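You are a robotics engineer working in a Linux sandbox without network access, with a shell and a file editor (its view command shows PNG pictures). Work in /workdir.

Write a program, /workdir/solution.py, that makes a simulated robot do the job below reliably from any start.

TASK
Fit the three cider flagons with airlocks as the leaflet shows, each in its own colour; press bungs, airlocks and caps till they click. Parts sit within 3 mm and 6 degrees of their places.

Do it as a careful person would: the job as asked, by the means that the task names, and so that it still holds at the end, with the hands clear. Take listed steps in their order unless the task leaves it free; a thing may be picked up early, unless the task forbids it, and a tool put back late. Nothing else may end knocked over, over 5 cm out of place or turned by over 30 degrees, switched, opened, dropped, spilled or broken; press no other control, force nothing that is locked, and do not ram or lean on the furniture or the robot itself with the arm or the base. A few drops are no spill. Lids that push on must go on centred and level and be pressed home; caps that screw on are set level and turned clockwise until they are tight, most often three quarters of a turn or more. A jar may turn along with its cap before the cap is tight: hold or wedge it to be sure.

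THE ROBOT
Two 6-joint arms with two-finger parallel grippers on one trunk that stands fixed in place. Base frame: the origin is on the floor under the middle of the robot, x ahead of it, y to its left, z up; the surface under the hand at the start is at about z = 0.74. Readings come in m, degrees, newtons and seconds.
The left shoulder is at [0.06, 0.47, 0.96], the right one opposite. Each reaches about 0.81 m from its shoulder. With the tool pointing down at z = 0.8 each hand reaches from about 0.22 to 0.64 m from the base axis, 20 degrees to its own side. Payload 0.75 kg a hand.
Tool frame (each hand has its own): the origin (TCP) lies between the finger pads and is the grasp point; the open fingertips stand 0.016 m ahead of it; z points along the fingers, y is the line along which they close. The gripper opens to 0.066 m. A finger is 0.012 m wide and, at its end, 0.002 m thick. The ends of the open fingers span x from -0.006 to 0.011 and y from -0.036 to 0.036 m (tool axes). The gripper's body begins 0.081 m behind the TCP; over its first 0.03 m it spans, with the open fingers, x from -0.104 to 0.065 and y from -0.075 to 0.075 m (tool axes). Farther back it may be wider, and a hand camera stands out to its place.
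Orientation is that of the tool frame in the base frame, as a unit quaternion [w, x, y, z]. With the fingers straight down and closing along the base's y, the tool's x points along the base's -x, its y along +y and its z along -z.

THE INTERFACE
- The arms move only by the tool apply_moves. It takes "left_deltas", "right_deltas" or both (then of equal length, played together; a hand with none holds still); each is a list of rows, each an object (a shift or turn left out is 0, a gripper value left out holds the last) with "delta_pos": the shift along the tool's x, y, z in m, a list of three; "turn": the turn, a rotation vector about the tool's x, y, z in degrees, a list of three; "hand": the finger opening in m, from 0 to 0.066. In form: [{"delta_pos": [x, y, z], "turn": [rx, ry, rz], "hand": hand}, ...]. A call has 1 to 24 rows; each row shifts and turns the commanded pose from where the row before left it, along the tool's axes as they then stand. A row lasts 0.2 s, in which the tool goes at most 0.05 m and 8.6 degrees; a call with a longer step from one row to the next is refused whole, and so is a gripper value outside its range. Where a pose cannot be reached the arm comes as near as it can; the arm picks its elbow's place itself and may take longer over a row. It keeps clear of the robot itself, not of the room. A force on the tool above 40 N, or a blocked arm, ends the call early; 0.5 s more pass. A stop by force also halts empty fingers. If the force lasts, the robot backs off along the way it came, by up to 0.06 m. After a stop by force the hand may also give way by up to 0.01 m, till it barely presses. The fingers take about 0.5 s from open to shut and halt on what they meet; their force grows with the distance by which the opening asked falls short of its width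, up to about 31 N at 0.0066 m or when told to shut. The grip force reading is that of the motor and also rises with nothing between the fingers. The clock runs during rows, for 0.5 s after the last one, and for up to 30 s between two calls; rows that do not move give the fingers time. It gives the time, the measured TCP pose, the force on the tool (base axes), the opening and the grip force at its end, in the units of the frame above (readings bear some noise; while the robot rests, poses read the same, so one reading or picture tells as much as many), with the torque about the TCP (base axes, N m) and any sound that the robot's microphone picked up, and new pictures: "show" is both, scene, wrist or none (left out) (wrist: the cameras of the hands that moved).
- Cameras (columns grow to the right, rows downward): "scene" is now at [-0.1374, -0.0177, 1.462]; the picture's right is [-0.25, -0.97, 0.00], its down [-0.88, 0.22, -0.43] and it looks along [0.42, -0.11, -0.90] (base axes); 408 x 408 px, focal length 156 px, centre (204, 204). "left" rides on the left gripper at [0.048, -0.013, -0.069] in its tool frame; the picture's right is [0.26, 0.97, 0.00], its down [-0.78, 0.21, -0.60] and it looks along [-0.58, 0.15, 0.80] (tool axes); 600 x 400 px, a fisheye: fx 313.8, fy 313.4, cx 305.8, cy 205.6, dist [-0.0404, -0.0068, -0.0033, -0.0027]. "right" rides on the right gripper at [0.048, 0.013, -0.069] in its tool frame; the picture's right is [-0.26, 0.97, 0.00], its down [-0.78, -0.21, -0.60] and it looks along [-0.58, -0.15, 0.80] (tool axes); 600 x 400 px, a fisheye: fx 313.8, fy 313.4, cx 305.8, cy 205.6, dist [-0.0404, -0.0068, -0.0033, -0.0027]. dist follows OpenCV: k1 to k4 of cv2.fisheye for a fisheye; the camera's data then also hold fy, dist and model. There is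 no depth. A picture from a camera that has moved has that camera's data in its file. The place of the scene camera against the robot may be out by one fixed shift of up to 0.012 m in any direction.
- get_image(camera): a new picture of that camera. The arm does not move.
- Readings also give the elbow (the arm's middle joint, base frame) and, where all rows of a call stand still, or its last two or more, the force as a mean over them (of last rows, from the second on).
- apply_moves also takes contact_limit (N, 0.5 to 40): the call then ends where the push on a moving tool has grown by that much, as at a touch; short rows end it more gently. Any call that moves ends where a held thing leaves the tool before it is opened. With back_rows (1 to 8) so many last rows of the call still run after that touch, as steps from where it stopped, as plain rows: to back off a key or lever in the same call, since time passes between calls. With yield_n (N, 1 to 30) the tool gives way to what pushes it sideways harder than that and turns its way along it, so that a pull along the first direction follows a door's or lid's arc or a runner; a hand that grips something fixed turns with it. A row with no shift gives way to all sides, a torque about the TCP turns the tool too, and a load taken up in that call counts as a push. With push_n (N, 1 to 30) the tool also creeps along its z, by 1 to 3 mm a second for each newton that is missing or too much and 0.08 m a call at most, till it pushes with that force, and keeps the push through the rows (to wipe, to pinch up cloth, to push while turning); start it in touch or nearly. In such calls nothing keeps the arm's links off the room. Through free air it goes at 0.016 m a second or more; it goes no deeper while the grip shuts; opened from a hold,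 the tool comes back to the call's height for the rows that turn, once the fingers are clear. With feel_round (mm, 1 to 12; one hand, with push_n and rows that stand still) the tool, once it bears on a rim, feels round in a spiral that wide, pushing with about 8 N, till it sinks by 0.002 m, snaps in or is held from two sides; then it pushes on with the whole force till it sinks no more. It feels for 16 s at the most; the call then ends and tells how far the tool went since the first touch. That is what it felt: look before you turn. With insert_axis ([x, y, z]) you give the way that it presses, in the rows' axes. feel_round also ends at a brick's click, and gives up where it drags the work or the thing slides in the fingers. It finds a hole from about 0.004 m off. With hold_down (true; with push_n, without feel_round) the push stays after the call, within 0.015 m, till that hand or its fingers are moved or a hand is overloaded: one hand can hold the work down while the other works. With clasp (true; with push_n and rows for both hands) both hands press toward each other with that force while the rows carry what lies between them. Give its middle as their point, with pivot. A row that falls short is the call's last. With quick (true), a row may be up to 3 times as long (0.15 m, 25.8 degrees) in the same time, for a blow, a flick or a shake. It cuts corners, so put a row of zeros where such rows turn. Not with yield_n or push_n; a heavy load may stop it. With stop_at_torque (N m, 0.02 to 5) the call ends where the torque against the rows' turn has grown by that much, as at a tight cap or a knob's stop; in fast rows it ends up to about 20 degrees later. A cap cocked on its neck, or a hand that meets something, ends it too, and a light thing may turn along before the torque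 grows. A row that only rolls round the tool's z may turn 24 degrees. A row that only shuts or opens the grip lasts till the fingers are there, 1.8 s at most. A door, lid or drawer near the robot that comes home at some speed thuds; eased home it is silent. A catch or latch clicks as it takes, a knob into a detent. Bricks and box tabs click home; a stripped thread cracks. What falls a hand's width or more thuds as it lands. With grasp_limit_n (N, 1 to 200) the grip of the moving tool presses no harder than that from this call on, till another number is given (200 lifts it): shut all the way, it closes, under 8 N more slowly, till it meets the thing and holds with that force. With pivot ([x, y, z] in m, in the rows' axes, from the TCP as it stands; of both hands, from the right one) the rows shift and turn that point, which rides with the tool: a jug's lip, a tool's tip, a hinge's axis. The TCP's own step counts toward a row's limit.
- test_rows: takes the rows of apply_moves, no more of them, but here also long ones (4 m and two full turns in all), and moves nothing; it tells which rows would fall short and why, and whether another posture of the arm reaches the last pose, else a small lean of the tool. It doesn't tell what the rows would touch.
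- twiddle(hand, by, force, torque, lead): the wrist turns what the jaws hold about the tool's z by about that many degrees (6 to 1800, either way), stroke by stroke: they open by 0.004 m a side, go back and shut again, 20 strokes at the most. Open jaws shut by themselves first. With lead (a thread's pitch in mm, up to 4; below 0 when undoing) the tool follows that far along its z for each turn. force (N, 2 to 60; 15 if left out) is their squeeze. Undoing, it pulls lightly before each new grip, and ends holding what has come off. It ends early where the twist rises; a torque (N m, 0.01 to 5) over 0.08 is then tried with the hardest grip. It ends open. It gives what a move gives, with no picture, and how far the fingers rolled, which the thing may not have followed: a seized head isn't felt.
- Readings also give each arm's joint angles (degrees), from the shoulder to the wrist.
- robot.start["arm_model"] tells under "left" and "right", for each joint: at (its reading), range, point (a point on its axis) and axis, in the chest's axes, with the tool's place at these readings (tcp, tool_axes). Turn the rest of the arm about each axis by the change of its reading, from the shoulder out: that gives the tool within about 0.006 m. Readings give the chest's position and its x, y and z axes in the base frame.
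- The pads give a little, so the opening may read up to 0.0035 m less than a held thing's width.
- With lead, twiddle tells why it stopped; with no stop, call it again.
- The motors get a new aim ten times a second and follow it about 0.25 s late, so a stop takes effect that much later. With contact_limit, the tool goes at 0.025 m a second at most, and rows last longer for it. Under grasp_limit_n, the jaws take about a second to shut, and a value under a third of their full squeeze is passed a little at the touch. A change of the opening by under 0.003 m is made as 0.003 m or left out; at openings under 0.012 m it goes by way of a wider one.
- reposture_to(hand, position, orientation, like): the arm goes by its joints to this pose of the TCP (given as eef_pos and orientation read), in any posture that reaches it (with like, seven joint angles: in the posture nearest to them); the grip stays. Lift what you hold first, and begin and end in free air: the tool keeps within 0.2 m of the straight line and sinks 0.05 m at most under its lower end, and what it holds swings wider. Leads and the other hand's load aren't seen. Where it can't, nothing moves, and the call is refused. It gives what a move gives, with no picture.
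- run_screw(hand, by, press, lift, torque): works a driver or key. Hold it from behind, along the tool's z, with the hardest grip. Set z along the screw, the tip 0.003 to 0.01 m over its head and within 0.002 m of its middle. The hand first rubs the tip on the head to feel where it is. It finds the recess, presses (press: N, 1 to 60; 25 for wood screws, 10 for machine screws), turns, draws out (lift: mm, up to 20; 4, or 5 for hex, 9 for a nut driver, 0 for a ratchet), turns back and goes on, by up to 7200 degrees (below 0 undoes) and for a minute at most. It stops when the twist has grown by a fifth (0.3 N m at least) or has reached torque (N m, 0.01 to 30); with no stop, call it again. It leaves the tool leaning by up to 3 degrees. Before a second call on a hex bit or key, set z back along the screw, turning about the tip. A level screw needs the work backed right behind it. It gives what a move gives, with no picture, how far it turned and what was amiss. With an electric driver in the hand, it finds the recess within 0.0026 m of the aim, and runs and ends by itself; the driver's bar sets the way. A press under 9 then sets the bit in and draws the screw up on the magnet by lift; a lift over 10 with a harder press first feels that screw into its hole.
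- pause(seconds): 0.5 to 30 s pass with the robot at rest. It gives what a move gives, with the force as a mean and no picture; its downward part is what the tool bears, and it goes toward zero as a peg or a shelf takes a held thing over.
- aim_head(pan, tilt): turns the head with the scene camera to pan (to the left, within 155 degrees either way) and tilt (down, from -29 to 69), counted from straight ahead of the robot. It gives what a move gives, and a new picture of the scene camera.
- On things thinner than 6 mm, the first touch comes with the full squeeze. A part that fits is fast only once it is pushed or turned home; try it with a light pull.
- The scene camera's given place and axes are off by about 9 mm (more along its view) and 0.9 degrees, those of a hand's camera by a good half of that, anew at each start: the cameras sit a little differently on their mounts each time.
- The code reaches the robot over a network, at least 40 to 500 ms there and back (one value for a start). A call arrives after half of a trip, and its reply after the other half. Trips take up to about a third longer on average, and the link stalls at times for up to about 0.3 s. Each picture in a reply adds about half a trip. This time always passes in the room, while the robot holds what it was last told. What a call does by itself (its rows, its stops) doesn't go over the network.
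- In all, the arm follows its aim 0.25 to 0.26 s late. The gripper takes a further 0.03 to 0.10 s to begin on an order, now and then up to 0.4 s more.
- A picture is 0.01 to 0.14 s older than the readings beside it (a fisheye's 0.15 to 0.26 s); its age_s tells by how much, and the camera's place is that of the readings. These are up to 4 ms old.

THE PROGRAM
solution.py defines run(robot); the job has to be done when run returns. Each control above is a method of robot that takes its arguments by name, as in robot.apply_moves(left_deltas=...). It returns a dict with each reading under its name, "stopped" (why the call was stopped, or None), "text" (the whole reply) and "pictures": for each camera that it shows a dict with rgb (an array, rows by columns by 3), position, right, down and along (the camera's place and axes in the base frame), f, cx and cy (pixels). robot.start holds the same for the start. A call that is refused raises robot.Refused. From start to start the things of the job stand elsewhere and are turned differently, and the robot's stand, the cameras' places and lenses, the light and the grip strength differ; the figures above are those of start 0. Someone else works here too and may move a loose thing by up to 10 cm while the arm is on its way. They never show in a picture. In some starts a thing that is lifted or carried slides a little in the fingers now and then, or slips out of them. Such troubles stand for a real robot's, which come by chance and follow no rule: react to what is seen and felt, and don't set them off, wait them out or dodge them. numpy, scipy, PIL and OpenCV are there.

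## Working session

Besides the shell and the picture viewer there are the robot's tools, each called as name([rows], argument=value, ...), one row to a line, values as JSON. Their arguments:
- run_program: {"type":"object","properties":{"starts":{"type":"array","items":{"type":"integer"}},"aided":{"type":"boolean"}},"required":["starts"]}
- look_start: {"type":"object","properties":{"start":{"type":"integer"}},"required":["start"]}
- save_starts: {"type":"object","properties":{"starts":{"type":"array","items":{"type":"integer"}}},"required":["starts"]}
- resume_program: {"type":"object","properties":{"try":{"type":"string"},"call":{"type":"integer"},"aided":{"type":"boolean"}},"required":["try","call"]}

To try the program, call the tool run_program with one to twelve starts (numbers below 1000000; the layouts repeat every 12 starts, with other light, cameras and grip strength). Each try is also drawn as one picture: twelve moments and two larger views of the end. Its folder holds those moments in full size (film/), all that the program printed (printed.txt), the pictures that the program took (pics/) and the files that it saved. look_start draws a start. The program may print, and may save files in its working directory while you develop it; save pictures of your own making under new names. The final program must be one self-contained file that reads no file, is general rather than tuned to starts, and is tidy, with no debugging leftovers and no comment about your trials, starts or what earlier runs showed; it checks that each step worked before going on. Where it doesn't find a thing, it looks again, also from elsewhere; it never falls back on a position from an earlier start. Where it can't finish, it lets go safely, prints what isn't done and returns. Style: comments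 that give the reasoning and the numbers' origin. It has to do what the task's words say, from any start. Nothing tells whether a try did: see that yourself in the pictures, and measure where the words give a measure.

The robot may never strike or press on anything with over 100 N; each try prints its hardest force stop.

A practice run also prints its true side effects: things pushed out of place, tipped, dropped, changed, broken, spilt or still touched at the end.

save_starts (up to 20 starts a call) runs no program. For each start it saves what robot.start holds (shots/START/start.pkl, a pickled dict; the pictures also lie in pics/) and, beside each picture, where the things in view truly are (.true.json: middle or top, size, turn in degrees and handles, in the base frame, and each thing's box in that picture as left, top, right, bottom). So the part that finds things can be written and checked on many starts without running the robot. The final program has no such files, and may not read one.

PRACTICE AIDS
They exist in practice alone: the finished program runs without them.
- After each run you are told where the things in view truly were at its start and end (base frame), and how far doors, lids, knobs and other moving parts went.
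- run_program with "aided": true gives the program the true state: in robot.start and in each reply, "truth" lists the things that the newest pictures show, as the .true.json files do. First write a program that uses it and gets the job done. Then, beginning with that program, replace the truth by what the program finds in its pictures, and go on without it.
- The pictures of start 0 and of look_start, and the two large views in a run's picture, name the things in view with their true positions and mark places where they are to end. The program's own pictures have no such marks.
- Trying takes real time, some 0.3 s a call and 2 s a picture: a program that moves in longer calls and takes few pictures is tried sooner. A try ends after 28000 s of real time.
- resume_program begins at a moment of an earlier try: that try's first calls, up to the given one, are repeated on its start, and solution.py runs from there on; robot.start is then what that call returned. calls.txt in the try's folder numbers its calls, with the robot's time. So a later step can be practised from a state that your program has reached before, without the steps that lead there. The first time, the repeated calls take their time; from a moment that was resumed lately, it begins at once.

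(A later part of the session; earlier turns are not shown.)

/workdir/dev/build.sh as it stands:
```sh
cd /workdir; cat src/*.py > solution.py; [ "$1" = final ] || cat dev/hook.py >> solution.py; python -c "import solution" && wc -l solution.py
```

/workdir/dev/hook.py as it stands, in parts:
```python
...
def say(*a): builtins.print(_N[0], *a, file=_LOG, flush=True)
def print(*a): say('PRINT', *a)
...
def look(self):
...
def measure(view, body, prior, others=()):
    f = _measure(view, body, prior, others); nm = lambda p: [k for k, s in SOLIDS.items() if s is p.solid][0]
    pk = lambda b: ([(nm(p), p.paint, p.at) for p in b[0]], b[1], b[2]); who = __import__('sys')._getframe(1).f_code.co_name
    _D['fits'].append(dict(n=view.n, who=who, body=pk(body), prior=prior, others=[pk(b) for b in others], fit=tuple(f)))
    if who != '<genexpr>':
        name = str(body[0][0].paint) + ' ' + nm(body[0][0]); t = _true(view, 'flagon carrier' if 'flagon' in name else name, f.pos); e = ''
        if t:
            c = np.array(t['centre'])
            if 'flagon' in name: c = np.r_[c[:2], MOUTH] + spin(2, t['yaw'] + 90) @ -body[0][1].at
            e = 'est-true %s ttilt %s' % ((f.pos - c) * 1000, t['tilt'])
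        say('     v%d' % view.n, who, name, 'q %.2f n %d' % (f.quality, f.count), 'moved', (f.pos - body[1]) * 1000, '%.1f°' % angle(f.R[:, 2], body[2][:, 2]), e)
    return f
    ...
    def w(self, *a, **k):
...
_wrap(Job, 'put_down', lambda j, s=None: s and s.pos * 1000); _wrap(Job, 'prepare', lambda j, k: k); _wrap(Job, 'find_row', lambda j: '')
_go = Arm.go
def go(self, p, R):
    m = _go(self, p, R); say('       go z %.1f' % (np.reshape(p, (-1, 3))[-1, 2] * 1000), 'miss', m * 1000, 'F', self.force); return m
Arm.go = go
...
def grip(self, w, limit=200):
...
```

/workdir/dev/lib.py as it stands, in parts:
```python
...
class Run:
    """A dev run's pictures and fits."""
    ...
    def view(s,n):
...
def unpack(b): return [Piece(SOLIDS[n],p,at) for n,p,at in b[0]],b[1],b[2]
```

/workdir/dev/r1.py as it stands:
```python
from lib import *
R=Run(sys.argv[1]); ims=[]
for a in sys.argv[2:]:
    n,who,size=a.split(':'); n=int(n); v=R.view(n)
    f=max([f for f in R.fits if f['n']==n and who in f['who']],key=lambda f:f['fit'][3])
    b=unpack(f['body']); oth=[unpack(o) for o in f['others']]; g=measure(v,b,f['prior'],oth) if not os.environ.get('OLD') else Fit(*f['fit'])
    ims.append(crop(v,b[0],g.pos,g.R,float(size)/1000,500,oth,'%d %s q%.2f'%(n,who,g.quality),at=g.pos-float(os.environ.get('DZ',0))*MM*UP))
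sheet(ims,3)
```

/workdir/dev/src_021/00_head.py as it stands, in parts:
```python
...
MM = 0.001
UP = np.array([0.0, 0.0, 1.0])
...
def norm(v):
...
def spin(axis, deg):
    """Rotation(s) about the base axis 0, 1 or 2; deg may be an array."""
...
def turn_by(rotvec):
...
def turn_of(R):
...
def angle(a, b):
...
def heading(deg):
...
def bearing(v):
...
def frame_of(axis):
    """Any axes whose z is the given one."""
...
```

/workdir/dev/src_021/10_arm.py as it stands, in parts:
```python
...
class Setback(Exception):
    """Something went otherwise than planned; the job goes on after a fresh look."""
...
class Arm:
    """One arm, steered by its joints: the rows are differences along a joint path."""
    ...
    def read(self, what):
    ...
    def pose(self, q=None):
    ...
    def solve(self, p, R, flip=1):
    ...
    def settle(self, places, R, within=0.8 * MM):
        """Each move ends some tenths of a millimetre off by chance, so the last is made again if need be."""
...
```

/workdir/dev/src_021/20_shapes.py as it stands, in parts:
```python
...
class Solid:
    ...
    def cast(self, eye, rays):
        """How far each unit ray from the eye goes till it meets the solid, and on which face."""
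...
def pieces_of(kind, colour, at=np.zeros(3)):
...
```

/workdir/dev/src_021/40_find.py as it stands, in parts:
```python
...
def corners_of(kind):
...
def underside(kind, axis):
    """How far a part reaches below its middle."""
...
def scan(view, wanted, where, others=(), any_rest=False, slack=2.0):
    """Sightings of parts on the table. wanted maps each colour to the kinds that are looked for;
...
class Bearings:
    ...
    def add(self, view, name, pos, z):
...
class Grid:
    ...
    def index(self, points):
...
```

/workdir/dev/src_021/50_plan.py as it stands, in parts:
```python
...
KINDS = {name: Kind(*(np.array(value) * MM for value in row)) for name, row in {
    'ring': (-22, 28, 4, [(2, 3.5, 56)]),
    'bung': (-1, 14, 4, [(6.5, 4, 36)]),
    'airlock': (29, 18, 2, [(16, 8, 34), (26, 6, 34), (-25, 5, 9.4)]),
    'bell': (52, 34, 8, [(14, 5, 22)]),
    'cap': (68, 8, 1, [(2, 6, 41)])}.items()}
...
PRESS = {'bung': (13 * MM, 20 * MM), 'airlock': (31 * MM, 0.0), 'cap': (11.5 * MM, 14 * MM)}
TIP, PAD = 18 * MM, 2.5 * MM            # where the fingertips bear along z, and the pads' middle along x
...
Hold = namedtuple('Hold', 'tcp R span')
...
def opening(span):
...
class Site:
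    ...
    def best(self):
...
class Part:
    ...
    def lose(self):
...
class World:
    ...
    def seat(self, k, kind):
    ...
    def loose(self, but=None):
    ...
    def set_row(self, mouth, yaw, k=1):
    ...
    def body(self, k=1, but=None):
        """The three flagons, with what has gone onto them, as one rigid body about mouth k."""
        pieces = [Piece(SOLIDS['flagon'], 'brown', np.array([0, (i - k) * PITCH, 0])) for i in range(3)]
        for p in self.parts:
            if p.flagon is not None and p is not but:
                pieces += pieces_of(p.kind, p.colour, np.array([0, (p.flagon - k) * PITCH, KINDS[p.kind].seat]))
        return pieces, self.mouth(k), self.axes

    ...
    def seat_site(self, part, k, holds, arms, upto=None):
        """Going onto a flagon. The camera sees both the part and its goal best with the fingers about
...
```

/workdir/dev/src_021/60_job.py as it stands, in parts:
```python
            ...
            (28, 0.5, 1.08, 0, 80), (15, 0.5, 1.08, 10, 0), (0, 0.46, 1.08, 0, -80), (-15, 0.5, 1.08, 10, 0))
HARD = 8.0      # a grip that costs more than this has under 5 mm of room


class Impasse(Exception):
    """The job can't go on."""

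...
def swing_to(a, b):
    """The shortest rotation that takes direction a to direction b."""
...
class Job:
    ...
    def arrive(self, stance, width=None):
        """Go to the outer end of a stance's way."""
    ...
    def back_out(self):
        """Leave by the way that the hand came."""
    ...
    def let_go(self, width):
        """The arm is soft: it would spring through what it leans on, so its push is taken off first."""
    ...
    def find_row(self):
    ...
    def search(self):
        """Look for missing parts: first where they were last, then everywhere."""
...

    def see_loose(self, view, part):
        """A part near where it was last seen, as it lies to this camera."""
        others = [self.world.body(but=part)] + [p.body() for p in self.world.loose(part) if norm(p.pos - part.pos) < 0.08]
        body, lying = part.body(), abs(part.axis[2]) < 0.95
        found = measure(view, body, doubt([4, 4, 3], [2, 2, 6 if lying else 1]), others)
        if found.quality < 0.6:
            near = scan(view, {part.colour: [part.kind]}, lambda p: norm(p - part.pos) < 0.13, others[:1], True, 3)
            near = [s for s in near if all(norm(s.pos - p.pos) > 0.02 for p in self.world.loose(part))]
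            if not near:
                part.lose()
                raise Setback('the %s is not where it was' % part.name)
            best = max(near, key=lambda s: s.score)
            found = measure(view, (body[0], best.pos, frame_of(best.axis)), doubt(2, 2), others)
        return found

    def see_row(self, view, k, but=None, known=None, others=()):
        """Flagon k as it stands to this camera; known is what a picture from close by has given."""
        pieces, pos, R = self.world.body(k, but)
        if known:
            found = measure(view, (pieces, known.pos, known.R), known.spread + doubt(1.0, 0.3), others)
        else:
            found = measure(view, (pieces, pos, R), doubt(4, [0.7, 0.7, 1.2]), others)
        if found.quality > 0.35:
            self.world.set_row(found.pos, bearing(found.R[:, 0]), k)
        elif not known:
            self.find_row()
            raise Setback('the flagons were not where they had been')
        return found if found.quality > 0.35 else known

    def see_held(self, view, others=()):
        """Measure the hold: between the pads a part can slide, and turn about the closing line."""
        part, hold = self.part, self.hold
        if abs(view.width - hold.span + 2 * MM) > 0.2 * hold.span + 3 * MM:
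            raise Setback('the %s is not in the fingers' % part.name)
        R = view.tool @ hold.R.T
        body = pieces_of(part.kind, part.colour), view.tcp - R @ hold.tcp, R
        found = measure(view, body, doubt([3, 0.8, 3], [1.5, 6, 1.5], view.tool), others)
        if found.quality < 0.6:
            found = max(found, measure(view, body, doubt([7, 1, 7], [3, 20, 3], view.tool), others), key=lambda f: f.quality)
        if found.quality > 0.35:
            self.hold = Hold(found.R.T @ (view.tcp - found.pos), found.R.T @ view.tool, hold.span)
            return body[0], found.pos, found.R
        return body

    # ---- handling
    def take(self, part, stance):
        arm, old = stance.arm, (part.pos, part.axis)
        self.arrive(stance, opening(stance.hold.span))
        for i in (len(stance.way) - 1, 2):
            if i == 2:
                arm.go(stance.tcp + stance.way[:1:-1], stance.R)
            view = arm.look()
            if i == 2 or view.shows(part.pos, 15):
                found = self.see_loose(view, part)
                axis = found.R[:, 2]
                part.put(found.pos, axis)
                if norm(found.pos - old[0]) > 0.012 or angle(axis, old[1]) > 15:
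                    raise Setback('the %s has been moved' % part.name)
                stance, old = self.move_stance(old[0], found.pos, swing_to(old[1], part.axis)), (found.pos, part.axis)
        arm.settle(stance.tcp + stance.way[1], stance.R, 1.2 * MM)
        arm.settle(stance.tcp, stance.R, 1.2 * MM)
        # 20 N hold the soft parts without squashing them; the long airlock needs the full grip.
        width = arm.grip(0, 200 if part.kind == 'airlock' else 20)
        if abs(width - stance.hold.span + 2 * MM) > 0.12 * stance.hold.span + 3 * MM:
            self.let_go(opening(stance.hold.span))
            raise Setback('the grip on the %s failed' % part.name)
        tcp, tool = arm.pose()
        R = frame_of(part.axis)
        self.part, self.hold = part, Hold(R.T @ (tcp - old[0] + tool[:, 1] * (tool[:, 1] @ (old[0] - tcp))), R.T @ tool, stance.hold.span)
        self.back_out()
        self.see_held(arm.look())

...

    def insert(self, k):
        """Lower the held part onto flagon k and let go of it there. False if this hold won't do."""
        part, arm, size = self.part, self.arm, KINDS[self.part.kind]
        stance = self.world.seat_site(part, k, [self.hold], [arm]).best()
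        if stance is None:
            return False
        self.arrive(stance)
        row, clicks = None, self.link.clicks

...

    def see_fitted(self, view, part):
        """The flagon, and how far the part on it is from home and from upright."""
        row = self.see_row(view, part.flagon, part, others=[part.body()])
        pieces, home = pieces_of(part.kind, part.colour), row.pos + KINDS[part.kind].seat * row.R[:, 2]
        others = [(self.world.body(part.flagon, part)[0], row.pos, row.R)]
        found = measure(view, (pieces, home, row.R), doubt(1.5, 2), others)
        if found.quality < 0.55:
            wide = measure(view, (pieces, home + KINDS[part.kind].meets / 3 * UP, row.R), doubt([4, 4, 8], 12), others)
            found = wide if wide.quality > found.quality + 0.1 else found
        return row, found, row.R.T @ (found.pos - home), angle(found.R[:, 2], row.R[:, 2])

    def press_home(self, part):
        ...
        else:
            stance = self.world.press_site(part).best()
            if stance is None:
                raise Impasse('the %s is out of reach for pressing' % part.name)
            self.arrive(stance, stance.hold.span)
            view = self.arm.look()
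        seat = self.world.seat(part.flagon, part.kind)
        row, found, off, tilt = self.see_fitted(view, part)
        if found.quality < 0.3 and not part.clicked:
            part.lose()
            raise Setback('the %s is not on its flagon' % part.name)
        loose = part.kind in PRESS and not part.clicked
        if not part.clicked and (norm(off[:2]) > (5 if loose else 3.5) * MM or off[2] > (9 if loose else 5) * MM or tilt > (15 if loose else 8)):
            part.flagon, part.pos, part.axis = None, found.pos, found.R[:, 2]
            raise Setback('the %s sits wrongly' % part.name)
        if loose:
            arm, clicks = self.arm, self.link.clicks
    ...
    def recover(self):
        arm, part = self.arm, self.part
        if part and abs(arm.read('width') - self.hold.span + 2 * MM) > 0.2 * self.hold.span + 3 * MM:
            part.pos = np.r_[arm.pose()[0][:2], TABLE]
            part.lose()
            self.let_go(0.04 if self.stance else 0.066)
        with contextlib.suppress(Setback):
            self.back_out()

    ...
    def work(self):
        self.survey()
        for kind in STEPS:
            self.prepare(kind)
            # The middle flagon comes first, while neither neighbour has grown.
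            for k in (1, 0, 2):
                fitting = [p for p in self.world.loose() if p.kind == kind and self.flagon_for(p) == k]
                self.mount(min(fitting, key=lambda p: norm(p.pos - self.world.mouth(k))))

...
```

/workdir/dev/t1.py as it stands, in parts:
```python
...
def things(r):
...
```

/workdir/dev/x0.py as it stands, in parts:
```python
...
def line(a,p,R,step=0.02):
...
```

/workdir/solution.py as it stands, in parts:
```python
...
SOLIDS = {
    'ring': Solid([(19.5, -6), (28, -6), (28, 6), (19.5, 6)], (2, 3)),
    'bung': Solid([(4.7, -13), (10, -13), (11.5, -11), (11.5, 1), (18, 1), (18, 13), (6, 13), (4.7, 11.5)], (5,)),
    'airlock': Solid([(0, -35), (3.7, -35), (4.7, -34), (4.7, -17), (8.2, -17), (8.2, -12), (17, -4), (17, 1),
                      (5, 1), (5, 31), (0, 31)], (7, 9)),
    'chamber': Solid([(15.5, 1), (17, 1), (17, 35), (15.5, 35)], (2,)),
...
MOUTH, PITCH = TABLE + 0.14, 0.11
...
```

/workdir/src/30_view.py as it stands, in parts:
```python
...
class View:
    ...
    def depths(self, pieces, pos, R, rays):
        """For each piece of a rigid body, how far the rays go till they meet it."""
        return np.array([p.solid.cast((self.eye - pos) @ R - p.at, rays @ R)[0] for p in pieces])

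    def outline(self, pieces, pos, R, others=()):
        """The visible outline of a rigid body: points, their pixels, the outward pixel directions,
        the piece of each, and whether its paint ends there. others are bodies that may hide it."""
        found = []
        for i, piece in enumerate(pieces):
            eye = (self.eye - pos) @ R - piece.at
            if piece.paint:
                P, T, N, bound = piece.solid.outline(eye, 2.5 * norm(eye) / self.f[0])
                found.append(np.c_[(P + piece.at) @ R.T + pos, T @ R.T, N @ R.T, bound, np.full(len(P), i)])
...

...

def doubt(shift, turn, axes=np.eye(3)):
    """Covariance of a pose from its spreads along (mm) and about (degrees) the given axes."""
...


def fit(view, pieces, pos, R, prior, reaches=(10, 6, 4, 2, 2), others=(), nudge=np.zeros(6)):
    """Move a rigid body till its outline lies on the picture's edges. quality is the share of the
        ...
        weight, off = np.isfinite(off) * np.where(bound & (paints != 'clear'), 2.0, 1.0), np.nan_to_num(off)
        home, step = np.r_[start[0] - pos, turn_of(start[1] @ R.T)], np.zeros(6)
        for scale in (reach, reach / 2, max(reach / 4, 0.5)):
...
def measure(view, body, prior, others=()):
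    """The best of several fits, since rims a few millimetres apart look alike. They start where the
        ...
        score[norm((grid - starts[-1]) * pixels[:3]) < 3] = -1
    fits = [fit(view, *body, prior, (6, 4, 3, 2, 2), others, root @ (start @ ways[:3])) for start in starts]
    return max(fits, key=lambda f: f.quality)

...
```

```bash
cd /workdir; cat > dev/r8.py <<'EOF'
from lib import *
for rn in sys.argv[1].split(','):
  R=Run(rn); seen=set()
  for f in R.fits:
    if f['who']!='see_held' or f['n'] in seen or not f['others']: continue
    seen.add(f['n']); v=R.view(f['n']); b=unpack(f['body']); kind,col=f['body'][0][0][:2]
    ts=[t for t in v.truth if t['name'].endswith(kind) and (kind=='bell' or t['name'].startswith(col))]; t=min(ts,key=lambda t:norm(t['centre']-b[1]))
    h=t['centre'][2]-MOUTH-KINDS[kind].seat
    if h>KINDS[kind].meets+.0015 or kind=='bell': continue
    o=unpack(f['others'][0]); tc=[t for t in v.truth if 'carrier' in t['name']][0]; Rt=spin(2,tc['yaw']+90); c=np.r_[tc['centre'][:2],MOUTH]+Rt@-o[0][1].at
    pcs=[p._replace(paint=None) if p.solid in(SOLIDS['ring'],SOLIDS['bell']) else p for p in o[0]]
    g=measure(v,b,doubt(2,4),[o]); r=measure(v,(pcs,c+[-.001,-.002,.003],Rt),doubt(3,.5),[(b[0],g.pos,g.R)]); g=measure(v,(b[0],g.pos,g.R),doubt(2,4),[(pcs,r.pos,r.R)])
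    low=corners_of(kind)[:,1].min(); tip=r.R.T@(g.pos+low*g.R[:,2]-r.pos); ctr=r.R.T@(g.pos-r.pos)
    print(rn[-2:],f['n'],kind,'in by true %.0f est %.1f'%((KINDS[kind].meets-h)*1000,(KINDS[kind].meets+KINDS[kind].seat-ctr[2])*1000),'true',(t['centre']-c)[:2]*1000,t['tilt'],'est',ctr[:2]*1000,'%.1f'%angle(g.R[:,2],r.R[:,2]),'tip',tip[:2]*1000,'q %.2f %.2f'%(g.quality,r.quality),'F',R.D['calls'][v.call-1][v.arm.name+'_ft_force'])
EOF
python dev/r8.py 021_start0,021_start8 | sed 's/  */ /g'
```

```text
t0 23 ring in by true 18 est 18.3 true [0. 0.] 11 est [-0.23 -0.03] 11.7 tip [ 0.72 -0.78] q 0.81 0.79 F [4.6, -0.9, 5.6]
t0 30 ring in by true 1 est 1.0 true [-6. 5.] 3 est [-5.73 4.71] 2.7 tip [-5.51 4.54] q 0.95 0.81 F [2.9, 1.4, 11.9]
t0 32 ring in by true -1 est -0.9 true [-2. 6.] 3 est [-1.72 6.18] 3.5 tip [-1.9 5.87] q 0.91 0.84 F [2.2, 0.6, 3.9]
t0 33 ring in by true 2 est 1.6 true [-1. 7.] 6 est [-1.02 7.21] 5.5 tip [-0.96 6.64] q 0.93 0.83 F [1.2, 2.9, 14.0]
t0 36 ring in by true 1 est 0.7 true [0. 3.] 1 est [-0.19 2.68] 0.9 tip [-0.28 2.64] q 0.91 0.88 F [4.6, 0.7, 9.9]
t0 39 ring in by true 26 est 25.6 true [-1. 1.] 2 est [-0.5 1.37] 2.5 tip [-0.76 1.43] q 0.88 0.81 F [2.2, -1.8, 11.2]
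t0 47 ring in by true -0 est 0.5 true [0. 2.] 4 est [0.26 2.08] 4.5 tip [-0.2 2.15] q 0.94 0.91 F [-1.6, 0.8, -2.7]
t0 48 ring in by true 27 est 26.8 true [1. 2.] 2 est [0.77 1.67] 0.8 tip [0.71 1.72] q 0.83 0.86 F [-1.0, -2.8, 10.3]
t0 55 ring in by true 23 est 23.5 true [-1. -1.] 3 est [-0.94 -1.09] 2.7 tip [-1.01 -1.37] q 0.77 0.84 F [1.7, 0.7, 4.2]
t0 62 ring in by true 24 est 24.0 true [0. 1.] 3 est [-0.07 0.92] 3.2 tip [-0.39 1.05] q 0.69 0.82 F [2.6, 0.7, 4.3]
t0 70 bung in by true 3 est 3.8 true [0. 1.] 0 est [0.9 0.92] 1.1 tip [0.66 0.95] q 0.89 0.88 F [-0.7, -1.4, 12.4]
t0 73 bung in by true 8 est 8.2 true [-1. 0.] 1 est [-0.53 0.56] 1.3 tip [-0.52 0.26] q 0.88 0.83 F [1.7, -1.0, 4.2]
t0 80 bung in by true 6 est 6.0 true [-1. 1.] 2 est [-0.26 0.89] 2.9 tip [-0.26 0.22] q 0.93 0.77 F [3.3, -0.1, 6.2]
t0 88 bung in by true 9 est 9.5 true [-1. 0.] 2 est [-0.61 -0.22] 1.0 tip [-0.7 -0.01] q 0.78 0.85 F [1.8, 1.5, 5.4]
t0 112 airlock in by true 7 est 7.1 true [ 0. -1.] 2 est [-0.12 -0.9 ] 1.9 tip [-0.39 0.25] q 0.72 0.74 F [-4.4, -2.9, 4.4]
t0 115 airlock in by true 16 est 16.3 true [1. 0.] 2 est [ 0.35 -0.4 ] 2.0 tip [-0.56 0.43] q 0.71 0.80 F [-4.3, -6.8, 10.4]
t0 125 airlock in by true 4 est 2.7 true [1. 1.] 3 est [0.21 1.32] 2.5 tip [-1.22 0.74] q 0.79 0.78 F [-0.9, -6.5, 6.5]
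t0 128 airlock in by true 3 est 3.2 true [0. 0.] 1 est [ 0.04 -0.73] 0.9 tip [ 0.46 -1.09] q 0.75 0.63 F [2.2, 2.4, 13.5]
t0 131 airlock in by true 14 est 14.4 true [ 0. -1.] 1 est [ 0.21 -0.76] 0.8 tip [ 0.52 -0.41] q 0.75 0.58 F [-9.2, 7.3, 6.4]
t0 150 airlock in by true 13 est 12.6 true [0. 0.] 1 est [ 0.02 -0.35] 0.6 tip [-0.28 -0.52] q 0.79 0.73 F [-2.3, -4.8, 6.2]
t0 178 cap in by true 3 est 3.3 true [3. 2.] 6 est [3.94 2.1 ] 6.7 tip [2.8 1.39] q 0.76 0.74 F [1.4, 0.5, 11.5]
t0 181 cap in by true 7 est 7.7 true [0. 0.] 4 est [0.81 0.4 ] 3.4 tip [1.43 0.68] q 0.80 0.76 F [0.1, 0.4, 7.6]
t0 188 cap in by true 5 est 5.7 true [0. 0.] 2 est [0.51 1.05] 2.1 tip [0.44 0.63] q 0.86 0.77 F [1.1, -0.2, 4.5]
t0 195 cap in by true 7 est 7.8 true [0. 0.] 2 est [0.77 0.46] 1.6 tip [1.07 0.59] q 0.93 0.75 F [0.3, 1.9, 7.3]
t8 23 ring in by true 26 est 25.9 true [-1. 2.] 5 est [-0.22 1.55] 4.7 tip [-0.7 1.46] q 0.79 0.81 F [3.8, -0.1, 5.9]
t8 30 ring in by true 21 est 21.1 true [-2. -1.] 2 est [-1.54 -0.59] 1.8 tip [-1.69 -0.68] q 0.78 0.89 F [1.8, -0.1, 3.9]
t8 37 ring in by true 10 est 14.9 true [ 0. -2.] 25 est [ 0.41 -1.16] 15.1 tip [0.88 0.33] q 0.32 0.77 F [-0.7, -2.4, 9.2]
t8 39 ring in by true -0 est 0.5 true [ 1. -2.] 2 est [ 1.14 -2.35] 1.9 tip [ 0.99 -2.48] q 0.85 0.89 F [-1.4, -1.6, 2.1]
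t8 40 ring in by true 28 est 27.9 true [ 1. -1.] 1 est [ 1.21 -1.29] 1.6 tip [ 1.09 -1.42] q 0.89 0.85 F [0.3, 3.0, 6.9]
t8 47 bung in by true -0 est 0.7 true [-7. 3.] 1 est [-6.11 2.2 ] 1.5 tip [-6.4 2.4] q 0.87 0.84 F [0.5, 1.4, 8.8]
t8 50 bung in by true -0 est 0.9 true [-6. 4.] 1 est [-4.63 3.15] 1.0 tip [-4.85 3.25] q 0.90 0.82 F [-1.5, -0.8, 11.2]
t8 53 bung in by true -0 est 1.0 true [-4. 3.] 3 est [-3.42 2.26] 3.4 tip [-4.13 2.57] q 0.92 0.80 F [-1.5, -1.7, 14.5]
t8 56 bung in by true 2 est 2.6 true [-1. 2.] 1 est [-0.43 1.6 ] 0.9 tip [-0.23 1.57] q 0.89 0.76 F [1.8, 0.0, 9.0]
t8 62 bung in by true 3 est 3.4 true [0. 1.] 2 est [0.99 1.36] 1.8 tip [1.38 1.48] q 0.89 0.85 F [1.4, -2.7, 12.7]
t8 65 bung in by true 3 est 3.1 true [1. 1.] 1 est [1.34 1.44] 1.3 tip [1.56 1.25] q 0.86 0.88 F [-0.1, -1.0, 11.2]
t8 68 bung in by true 2 est 2.7 true [1. 2.] 2 est [1.95 1.83] 2.3 tip [2.42 1.6 ] q 0.86 0.88 F [-1.0, -1.2, 13.0]
t8 71 bung in by true 2 est 2.4 true [1. 2.] 2 est [1.44 1.92] 1.7 tip [1.64 1.58] q 0.88 0.89 F [-0.5, -1.1, 13.1]
t8 79 bung in by true 10 est 10.4 true [0. 1.] 1 est [0.42 0.7 ] 2.2 tip [0.11 0.31] q 0.84 0.87 F [1.6, -0.3, 4.9]
t8 87 bung in by true 8 est 9.0 true [0. 0.] 1 est [-0.33 0.08] 1.1 tip [-0.08 0.03] q 0.87 0.85 F [1.2, 1.4, 4.0]
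t8 94 bung in by true 7 est 6.6 true [0. 1.] 0 est [-0.19 0.32] 0.6 tip [-0.29 0.4 ] q 0.83 0.76 F [-3.0, 6.4, 4.2]
t8 134 airlock in by true 12 est 12.2 true [0. 1.] 1 est [-0.13 0.39] 0.8 tip [-0.19 -0.09] q 0.78 0.79 F [1.1, 1.1, 4.4]
t8 141 airlock in by true 15 est 15.6 true [0. 0.] 1 est [-0.47 0.23] 0.6 tip [-0.65 -0.11] q 0.66 0.76 F [-1.0, 0.1, 7.0]
t8 163 airlock in by true 16 est 17.0 true [13. 7.] 27 est [1.21 0.55] 5.3 tip [ 1.29 -2.68] q 0.30 0.75 F [-4.6, -4.1, 5.5]
t8 165 airlock in by true 5 est -5.5 true [12. 7.] 25 est [0.05 1.55] 3.4 tip [1.78 0.37] q 0.28 0.76 F [3.2, 2.6, -8.0]
t8 168 airlock in by true 3 est 3.2 true [1. 0.] 1 est [1.41 0.44] 0.6 tip [1.08 0.63] q 0.79 0.69 F [-3.1, -1.7, 11.2]
t8 171 airlock in by true 16 est 17.1 true [0. 0.] 0 est [0.16 0.21] 1.0 tip [-0.47 0.1 ] q 0.75 0.76 F [1.3, 2.5, 2.7]
t8 199 cap in by true 7 est 8.3 true [1. 0.] 1 est [1.12 0.46] 0.7 tip [1.02 0.38] q 0.75 0.80 F [5.1, 2.5, 11.4]
t8 206 cap in by true 7 est 8.7 true [1. 0.] 2 est [ 1.77 -0.02] 2.3 tip [ 1.35 -0.22] q 0.89 0.78 F [2.9, 0.4, 9.0]
t8 213 cap in by true 6 est 6.6 true [-1. 0.] 5 est [0.27 0.75] 5.2 tip [1.25 0.38] q 0.78 0.77 F [9.4, 7.1, 1.9]
```

```bash
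cd /workdir; awk '$1>=700 && $1<=737' runs/021_start8/log.txt | sed 's/  */ /g' | cut -c1-130; OLD=1 python dev/r1.py 021_start8 161:held:55 162:held:55 163:held:55
```

```text
700 v159 see_loose red airlock q 0.61 n 314 moved [-0. 0.1 0.1] 0.5° est-true [-2.4 -7.9 0.1] ttilt 90
701 go z 777.1 miss [-1.5 1.6 -2.6] F [-9. 6.5 3. ]
702 go z 777.1 miss [-2.1 0.5 -2.5] F [-7.2 4.3 -2. ]
703 go z 777.1 miss [-1.6 0.6 -2.1] F [ 3. -1.9 -2.2]
704 go z 777.1 miss [-1.4 1.3 -1.7] F [-5.7 3.9 -1.9]
705 go z 777.1 miss [-1.3 0.8 -1.4] F [-11.1 7.2 1.1]
706 go z 767.1 miss [ 0.5 -0.3 -0.9] F [-4.6 3.2 3.6]
707 grip 32.8 33.2
709 v160 see_held red airlock q 0.25 n 104 moved [ 0.5 -0.8 -5.3] 9.9° est-true [-1.4 -9.3 9.2] ttilt 64
709 v160 see_held red airlock q 0.27 n 132 moved [ -0.1 -0.9 -10.6] 1.2° est-true [-2. -9.4 3.8] ttilt 64
709 insert 2 clock 1162.3
709 arrive right lean -90 roll 0 cost 0.6 q [ 50 28 127 -146 70 -12] clock 1162.3
712 v161 see_held red airlock q 0.26 n 121 moved [-1.7 -0.6 -0.4] 2.4° est-true [-15.2 -11.9 0.7] ttilt 27
712 v161 see_held red airlock q 0.26 n 120 moved [-0.2 0.6 -0. ] 4.1° est-true [-13.7 -10.7 1.1] ttilt 27
712 v161 see_row brown flagon q 0.73 n 247 moved [0.4 0.4 0.5] 2.4° est-true [ 1. -5.2 0.5] ttilt 0
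713 go z 952.5 miss [-0.2 -0.6 0.2] F [-6.9 -6. 2.5]
714 go z 945.4 miss [-0.8 0.6 0.3] F [-4.1 -6.6 4. ]
715 v162 see_held red airlock q 0.24 n 99 moved [ 2.2 0.3 -0.4] 8.2° est-true [-11.1 -11. 0.5] ttilt 26
715 v162 see_held red airlock q 0.24 n 131 moved [10.4 4.4 0.7] 5.9° est-true [-2.8 -6.9 1.5] ttilt 26
715 v162 see_row brown flagon q 0.71 n 223 moved [-0.2 0.1 0.3] 0.2° est-true [ 0.8 -5.1 0.9] ttilt 0
716 go z 942.8 miss [0.2 0.9 1.1] F [-1.6 -0.4 5.1]
717 go z 942.8 miss [0.3 0.5 0.5] F [2.1 1.8 3.9]
718 go z 942.8 miss [-0.2 -1.1 -0.8] F [1.5 0.1 2.8]
719 go z 942.8 miss [-0.1 0.1 -0.3] F [-2.7 -1.8 3.2]
720 go z 938.8 miss [-0.1 0.5 0.5] F [-3.2 -4. 4.6]
721 go z 934.8 miss [-0.5 0.5 -0.5] F [-5.1 -4.7 5.1]
722 go z 929.8 miss [-0.1 0.3 -1.4] F [-4.7 -5.4 5.1]
723 go z 924.8 miss [ 0.1 0.2 -0. ] F [-5. -4.1 4.7]
724 v163 see_held red airlock q 0.28 n 117 moved [ 2.6 2.2 -1.7] 9.9° est-true [-9.9 -8.5 -0.9] ttilt 27
724 v163 see_held red airlock q 0.36 n 143 moved [1.2 0.8 9.9] 1.9° est-true [-11.3 -9.8 10.7] ttilt 27
724 v163 see_row brown flagon q 0.64 n 209 moved [ 0.1 -0.1 -0.2] 0.2° est-true [ 1. -5.1 0.6] ttilt 0
724 PRINT fitting the red airlock: the red airlock did not go in
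725 insert 2 clock 1192.5
725 arrive right lean -88 roll 1 cost 0.6 q [ 50 29 127 -145 68 -13] clock 1192.5
727 v164 see_held red airlock q 0.35 n 154 moved [ 0.1 -0.3 0.1] 1.5° est-true [-11.3 -10.2 11.3] ttilt 24
727 v164 see_held red airlock q 0.37 n 157 moved [ 0.1 -0.3 0.1] 1.5° est-true [-11.3 -10.2 11.3] ttilt 24
727 v164 see_row brown flagon q 0.66 n 247 moved [0.6 0.4 0.2] 2.0° est-true [ 1.6 -4.8 0.2] ttilt 0
728 go z 942.5 miss [ 0.6 -0.2 -3.2] F [-6.7 -6.5 3.6]
729 go z 935.5 miss [ 1. -0.9 -1.2] F [-4. -5.8 5.4]
730 go z 935.5 miss [-0.9 1.2 -2.2] F [ 3.7 3.3 -7.9]
731 go z 935.5 miss [0.2 0.8 1.5] F [ 4.7 7.6 -6.4]
732 go z 935.5 miss [ 0.7 -1.4 -1.6] F [ 0.7 -0.1 2.4]
733 go z 935.5 miss [ 0.1 -0. 1.1] F [ 2. 2.5 -8.2]
734 v165 see_held red airlock q 0.27 n 117 moved [ 0.4 0.3 -0.2] 8.2° est-true [-10.9 -9.9 11.2] ttilt 25
734 v165 see_held red airlock q 0.36 n 117 moved [ 3.1 0.5 -1.1] 27.7° est-true [-8.3 -9.7 10.3] ttilt 25
734 v165 see_row brown flagon q 0.70 n 227 moved [-1. -0.4 0.8] 0.4° est-true [ 0.6 -5.2 1. ] ttilt 0
734 PRINT fitting the red airlock: the red airlock has turned in the fingers
735 insert 2 clock 1207.0
735 arrive right lean -60 roll -2 cost 0.9 q [ 56 21 111 -82 47 -58] clock 1207.0
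737 v166 see_held red airlock q 0.67 n 212 moved [ 3.8 1.4 -10.4] 3.0° est-true [-0.8 -5.6 3.3] ttilt 4
737 v166 see_row brown flagon q 0.66 n 378 moved [-1.1 0.1 2.9] 0.9° est-true [-0.5 -5.1 2.9] ttilt 0
```

View /workdir/v/a.png

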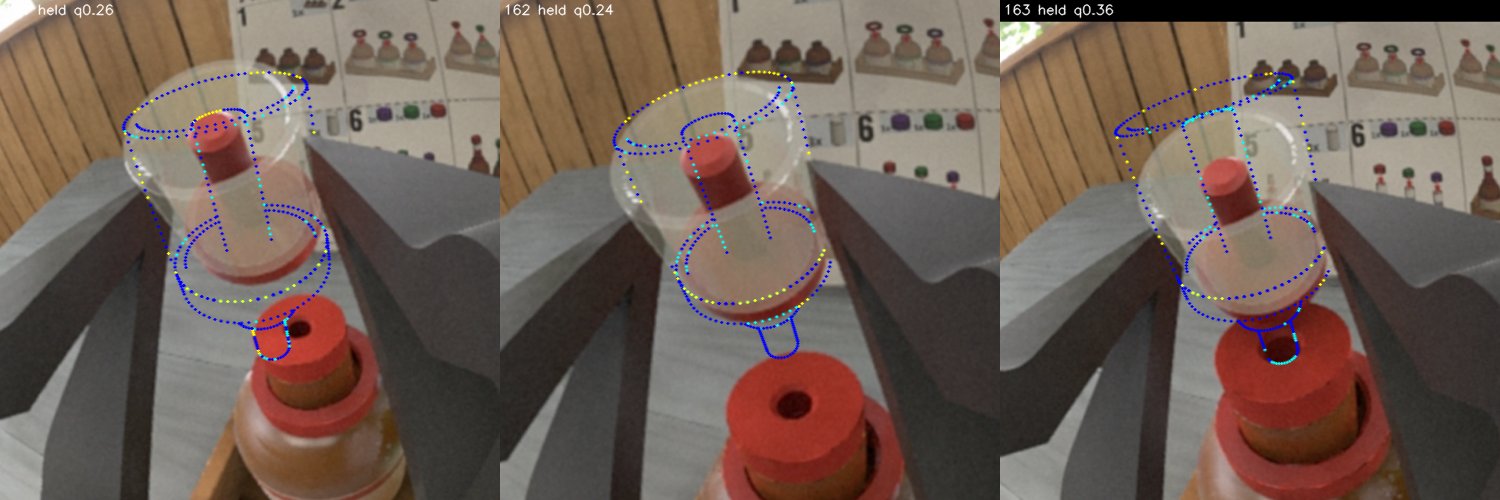

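```bash
cd /workdir; python - <<'EOF'
s=open('src/30_view.py').read()
s=s.replace('''        return np.array([p.solid.cast((self.eye - pos) @ R - p.at, rays @ R)[0] for p in pieces])''','''        back = np.linalg.inv(R).T
        return np.array([p.solid.cast((self.eye - pos) @ back - p.at, rays @ back)[0] for p in pieces])''')
s=s.replace('''            eye = (self.eye - pos) @ R - piece.at''','''            eye = np.linalg.solve(R, self.eye - pos) - piece.at''')
s=s.replace("turn_of(start[1] @ R.T)]","turn_of(start[1] @ np.linalg.inv(R))]")
open('src/30_view.py','w').write(s)
EOF
cat > dev/r5.py <<'EOF'
from lib import *
L=[]
for rn,ns in (('021_start0',(66,67,77,84)),('021_start8',(44,45,59,76,83))):
  R=Run(rn)
  for n in ns:
    f=[f for f in R.fits if f['n']==n and f['who']=='see_held'][0]; L.append((R.view(n),unpack(f['body']),f['prior']))
for sy in (.88,.9,.92):
  for sx,sz in ((1,1),(1.025,1),(1.05,1),(1.025,1.025),(1.05,1.05)):
    q=[];d=[]
    for v,b,pr in L:
        S=v.tool@np.diag([sx,sy,sz])@v.tool.T; g=measure(v,(b[0],b[1],S@b[2]),pr); q.append(g.quality)
        t=min([t for t in v.truth if 'bung' in t['name']],key=lambda t:norm(t['centre']-g.pos)); d.append((g.pos-t['centre'])[2]*1000)
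    print(sx,sy,sz,'%.2f'%np.mean(q),np.array(d).round(1))
print([v.width for v,_,_ in L])
EOF
python dev/r5.py
```

```text
1 0.88 1 0.88 [2.9 3.8 4.6 3.  3.3 3.2 3.3 2.5 2.5]
1.025 0.88 1 0.82 [2.  2.7 3.9 2.1 2.5 2.3 2.5 1.5 1.7]
1.05 0.88 1 0.72 [0.8 1.9 2.9 2.1 1.8 1.4 2.1 0.5 1.6]
1.025 0.88 1.025 0.81 [1.6 2.4 3.6 1.8 2.2 2.1 2.1 1.1 1.5]
1.05 0.88 1.05 0.71 [ 1.2  1.3  2.4  1.6  1.5  0.8  1.7 -0.4  1.1]
1 0.9 1 0.88 [2.1 3.2 4.4 1.9 2.9 2.8 2.9 1.9 2. ]
1.025 0.9 1 0.89 [1.4 2.3 3.7 1.4 2.  1.9 2.  0.9 1. ]
1.05 0.9 1 0.84 [ 0.4  1.4  2.9  0.5  1.1  1.   1.2 -0.1  0.2]
1.025 0.9 1.025 0.89 [1.  1.8 3.5 1.  1.7 1.6 1.7 0.5 0.7]
1.05 0.9 1.05 0.82 [-0.4  0.5  2.4 -0.   0.6  0.5  0.4 -0.9 -0.3]
1 0.92 1 0.83 [1.2 2.8 4.1 1.  2.6 2.5 2.7 1.6 1.6]
1.025 0.92 1 0.88 [0.8 1.7 3.4 0.4 1.6 1.5 1.7 0.3 0.5]
1.05 0.92 1 0.89 [-0.1  0.8  2.7 -0.2  0.8  0.6  0.7 -0.6 -0.4]
1.025 0.92 1.025 0.89 [ 0.4  1.2  3.2 -0.   1.3  1.3  1.3 -0.1  0.2]
1.05 0.92 1.05 0.90 [-0.9 -0.1  2.3 -0.9  0.2  0.1 -0.  -1.6 -1.1]
[0.0305, 0.0305, 0.0305, 0.0305, 0.0304, 0.0304, 0.0307, 0.0302, 0.031]
```

```bash
cd /workdir; python - <<'EOF'
s=open('src/50_plan.py').read()
s=s.replace('''        """The three flagons, with what has gone onto them, as one rigid body about mouth k."""''','''        """The three flagons, with what has gone onto them, as one rigid body about mouth k. Rings and
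        bells have millimetres of play and would pull a fit aside, so they only hide things."""''')
s=s.replace('''                pieces += pieces_of(p.kind, p.colour, np.array([0, (p.flagon - k) * PITCH, KINDS[p.kind].seat]))''','''                paint = p.colour if p.kind in PRESS else None
                pieces += pieces_of(p.kind, paint, np.array([0, (p.flagon - k) * PITCH, KINDS[p.kind].seat]))''')
s=s.replace("(-25, 5, 9.4)","(-25, 5, 8.6)")
open('src/50_plan.py','w').write(s)

s=open('src/60_job.py').read()
s=s.replace('''HARD = 8.0      # a grip that costs more than this has under 5 mm of room
''','''HARD = 8.0      # a grip that costs more than this has under 5 mm of room
# The quality of a fit that is surely right, and of one that will do: glare and dull edges cost a
# right fit up to a third of its outline, while one on the wrong rims seldom keeps more than half.
SURE, FAIR = 0.68, 0.55
''')
a=s.index("    def see_loose("); b=s.index("    # ---- handling")
s=s[:a]+'''    def see_loose(self, view, part):
        """A part near where it was last seen, as it lies to this camera."""
        others = [self.world.body(but=part)] + [p.body() for p in self.world.loose(part) if norm(p.pos - part.pos) < 0.08]
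        body, lying = part.body(), abs(part.axis[2]) < 0.95
        found = measure(view, body, doubt([4, 4, 3], [1, 1, 6 if lying else 1]), others)
        if found.quality < SURE:
            near = scan(view, {part.colour: [part.kind]}, lambda p: norm(p - part.pos) < 0.13, others[:1], True, 3)
            starts = [(s.pos, frame_of(s.axis)) for s in near if all(norm(s.pos - p.pos) > 0.02 for p in self.world.loose(part))]
            found = finest([found] + [measure(view, (body[0], *start), doubt(4, 4), others) for start in starts + [found[:2]]])
        if found.quality < FAIR:
            part.lose()
            raise Setback('the %s is not where it was' % part.name)
        return found

    def see_row(self, view, k, but=None, known=None, others=()):
        """Flagon k as it stands to this camera; known is what a picture from close by has given."""
        pieces, pos, R = self.world.body(k, but)
        fits = [measure(view, (pieces, known.pos, known.R), known.spread + doubt(1.0, 0.3), others)] if known else []
        if not known or fits[0].quality < SURE:
            fits.append(measure(view, (pieces, pos, R), doubt([4, 4, 3], [0.5, 0.5, 1]), others))
        found = finest(fits)
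        if found.quality > SURE:
            self.world.set_row(found.pos, bearing(found.R[:, 0]), k)
        elif found.quality < FAIR and known:
            return known
        elif found.quality < FAIR:
            self.find_row()
            raise Setback('the flagons were not where they had been')
        return found

    def holding(self):
        """The pads give some 2 mm, and a bung 4 mm more."""
        return abs(self.arm.read('width') - self.hold.span + 2 * MM) < 0.15 * self.hold.span + 2 * MM

    def see_held(self, view, others=()):
        """Measure the hold: between the pads a part can slide, and turn about the closing line."""
        part, hold, tool = self.part, self.hold, view.tool
        if not self.holding():
            raise Setback('the %s is not in the fingers' % part.name)
        squash = min((view.width + 1.7 * MM) / hold.span, 1) if part.kind == 'bung' else 1
        squash = tool @ np.diag([1, squash, 1]) @ tool.T
        pieces, R = pieces_of(part.kind, part.colour), tool @ hold.R.T
        pos, pad = view.tcp - R @ hold.tcp, view.tcp + tool @ [PAD, 0, TIP - 6 * MM]
        found = measure(view, (pieces, pos, squash @ R), doubt([2, 0.8, 2], [1.5, 4, 1.5], tool), others)
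        for degrees in sorted(range(-72, 73, 12), key=abs):
            if found.quality < SURE:
                turn = turn_by(np.radians(degrees) * tool[:, 1])
                body = pieces, pad + turn @ (pos - pad), squash @ turn @ R
                found = finest([found, measure(view, body, doubt([5, 1, 5], [3, 6, 3], tool), others)])
        if found.quality < FAIR:
            raise Setback('the %s is not to be made out in the fingers' % part.name)
        R = turn_by(turn_of(np.linalg.solve(squash, found.R)))
        self.hold = Hold(R.T @ (view.tcp - found.pos), R.T @ tool, hold.span)
        return pieces, found.pos, found.R

'''+s[b:]
s=s.replace('''        width = arm.grip(0, 200 if part.kind == 'airlock' else 20)
        if abs(width - stance.hold.span + 2 * MM) > 0.12 * stance.hold.span + 3 * MM:
            self.let_go(opening(stance.hold.span))
            raise Setback('the grip on the %s failed' % part.name)
        tcp, tool = arm.pose()
        R = frame_of(part.axis)
        self.part, self.hold = part, Hold(R.T @ (tcp - old[0] + tool[:, 1] * (tool[:, 1] @ (old[0] - tcp))), R.T @ tool, stance.hold.span)
        self.back_out()
''','''        arm.grip(0, 200 if part.kind == 'airlock' else 20)
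        (tcp, tool), R = arm.pose(), frame_of(part.axis)
        centred = old[0] + tool[:, 1] * (tool[:, 1] @ (tcp - old[0]))
        self.part, self.hold = part, Hold(R.T @ (tcp - centred), R.T @ tool, stance.hold.span)
        if not self.holding():
            self.let_go(opening(stance.hold.span))
            raise Setback('the grip on the %s failed' % part.name)
        self.back_out()
''')
a=s.index("    def insert("); b=s.index("    def see_fitted(")
s=s[:a]+'''    def line_up(self, k, row):
        """Look at the held part and at flagon k, and move the stance so that their axes are one. Gives
        the flagon, how far the part's lower end was off its axis, and its height above home."""
        part, stance, size = self.part, self.stance, KINDS[self.part.kind]
        view = self.arm.look()
        held = self.see_held(view, [self.world.body(k, part)])
        row = self.see_row(view, k, part, row, [held])
        R = swing_to(stance.R @ self.hold.R[2], row.R[:, 2]) @ stance.R
        self.stance = stance._replace(tcp=row.pos + (size.seat + size.release) * row.R[:, 2] + R @ self.hold.R.T @ self.hold.tcp, R=R)
        end = row.R.T @ (held[1] - underside(part.kind, UP) * held[2][:, 2] - row.pos)
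        return row, norm(end[:2]), end[2] + underside(part.kind, UP) - size.seat

    def insert(self, k):
        """Lower the held part onto flagon k and let go of it there. False if this hold won't do."""
        part, arm, size = self.part, self.arm, KINDS[self.part.kind]
        planned = self.world.seat_site(part, k, [self.hold], [arm]).best()
        if planned is None:
            return False
        self.arrive(planned)
        clicks = self.link.clicks

        def above(height, shifts=0):
            if angle(self.hold.R[2], planned.hold.R[2]) > 12:
                self.stance = self.stance._replace(R=arm.pose()[1])
                raise Setback('the %s has turned in the fingers' % part.name)
            return self.stance.tcp + (height - size.release) * UP + shifts, self.stance.R

        row, off, height = self.line_up(k, None)
        arm.go(*above(size.release, [w for w in planned.way[::-1] if w[2] >= size.meets - size.release + 0.011]))
        for _ in range(3):
            arm.settle(*above(size.meets + 5 * MM), 1.2 * MM)
            row, off, height = self.line_up(k, row)
            if off < 2.5 * MM:
                break
        # Bungs and stems have under 0.5 mm of play, less than the arm's scatter, and lead-ins of 3 mm in
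        # all. The joints' friction keeps the arm from giving way to a lead-in, but a small circle frees them.
        circle = np.r_[1.2 * MM * heading(np.arange(0, 361, 60)), [np.zeros(3)]]
        for _ in range(6):
            if height > size.meets - 1.5 * MM:
                height = size.meets + 1.5 * MM
                arm.settle(*above(height), 0.7 * MM)
            while height > size.release and self.link.clicks == clicks:
                height = max(height - (3.5 * MM if height > size.meets - 11 * MM else 1), size.release)
                if arm.go(*above(height))[2] > 2 * MM and arm.go(*above(height, circle))[2] > 2 * MM:
                    break
            if self.link.clicks == clicks:
                row, off, height = self.line_up(k, row)
            if self.link.clicks > clicks or (height < (size.meets + size.release) / 2 and off < 4 * MM):
                part.flagon, part.pos, part.axis = k, self.world.seat(k, part.kind), UP
                self.stance = self.stance._replace(tcp=arm.pose()[0], R=arm.pose()[1])
                self.let_go(opening(self.hold.span))
                self.back_out()
                part.clicked = self.link.clicks > clicks
                return True
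            if height > size.meets - 1.5 * MM or off > 4 * MM:
                arm.go(arm.pose()[0] + (size.meets + 3 * MM - height) * UP, arm.pose()[1])
                height = size.meets
        raise Setback('the %s did not go in' % part.name)

'''+s[b:]
s=s.replace('''        if found.quality < 0.55:
            wide''','''        if found.quality < SURE:
            wide''')
s=s.replace("if found.quality < 0.3 and not part.clicked:","if found.quality < 0.4 and not part.clicked:")
s=s.replace('''        if part and abs(arm.read('width') - self.hold.span + 2 * MM) > 0.2 * self.hold.span + 3 * MM:''','''        if part and not self.holding():''')
s=s.replace('''            for k in (1, 0, 2):
                fitting =''','''            for k in (1, 0, 2):
                self.search()
                fitting =''')
open('src/60_job.py','w').write(s)
s=open('src/30_view.py').read()
s=s.replace('''def doubt(''','''def finest(fits):
    return max(fits, key=lambda f: f.quality)


def doubt(''')
s=s.replace('''    fits = [fit(view, *body, prior, (6, 4, 3, 2, 2), others, root @ (start @ ways[:3])) for start in starts]
    return max(fits, key=lambda f: f.quality)''','''    return finest([fit(view, *body, prior, (6, 4, 3, 2, 2), others, root @ (start @ ways[:3])) for start in starts])''')
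open('src/30_view.py','w').write(s)
s=open('dev/hook.py').read()
s=s.replace("if who != '<genexpr>':","if who == '<listcomp>': who = 'see_loose'\n    if who != '<genexpr>':")
s=s.replace("_go = Arm.go",'''_lu = Job.line_up
def line_up(self, k, row):
    r = _lu(self, k, row); say('   line_up off %.1f in %.1f' % (r[1] * 1000, (KINDS[self.part.kind].meets - r[2]) * 1000)); return r
Job.line_up = line_up
_go = Arm.go''')
s=s.replace("say('       go z %.1f' %","say('       go%s z %.1f' % (len(np.reshape(p, (-1, 3))),").replace("[-1, 2] * 1000), 'miss'","[-1, 2] * 1000), 'miss'")
open('dev/hook.py','w').write(s)
EOF
grep -n "go%s" dev/hook.py; cat dev/build.sh
```

```text
54:    m = _go(self, p, R); say('       go%s z %.1f' % (len(np.reshape(p, (-1, 3))), (np.reshape(p, (-1, 3))[-1, 2] * 1000), 'miss', m * 1000, 'F', self.force); return m
cd /workdir; cat src/*.py > solution.py; [ "$1" = final ] || cat dev/hook.py >> solution.py; python -c "import solution" && wc -l solution.py
```

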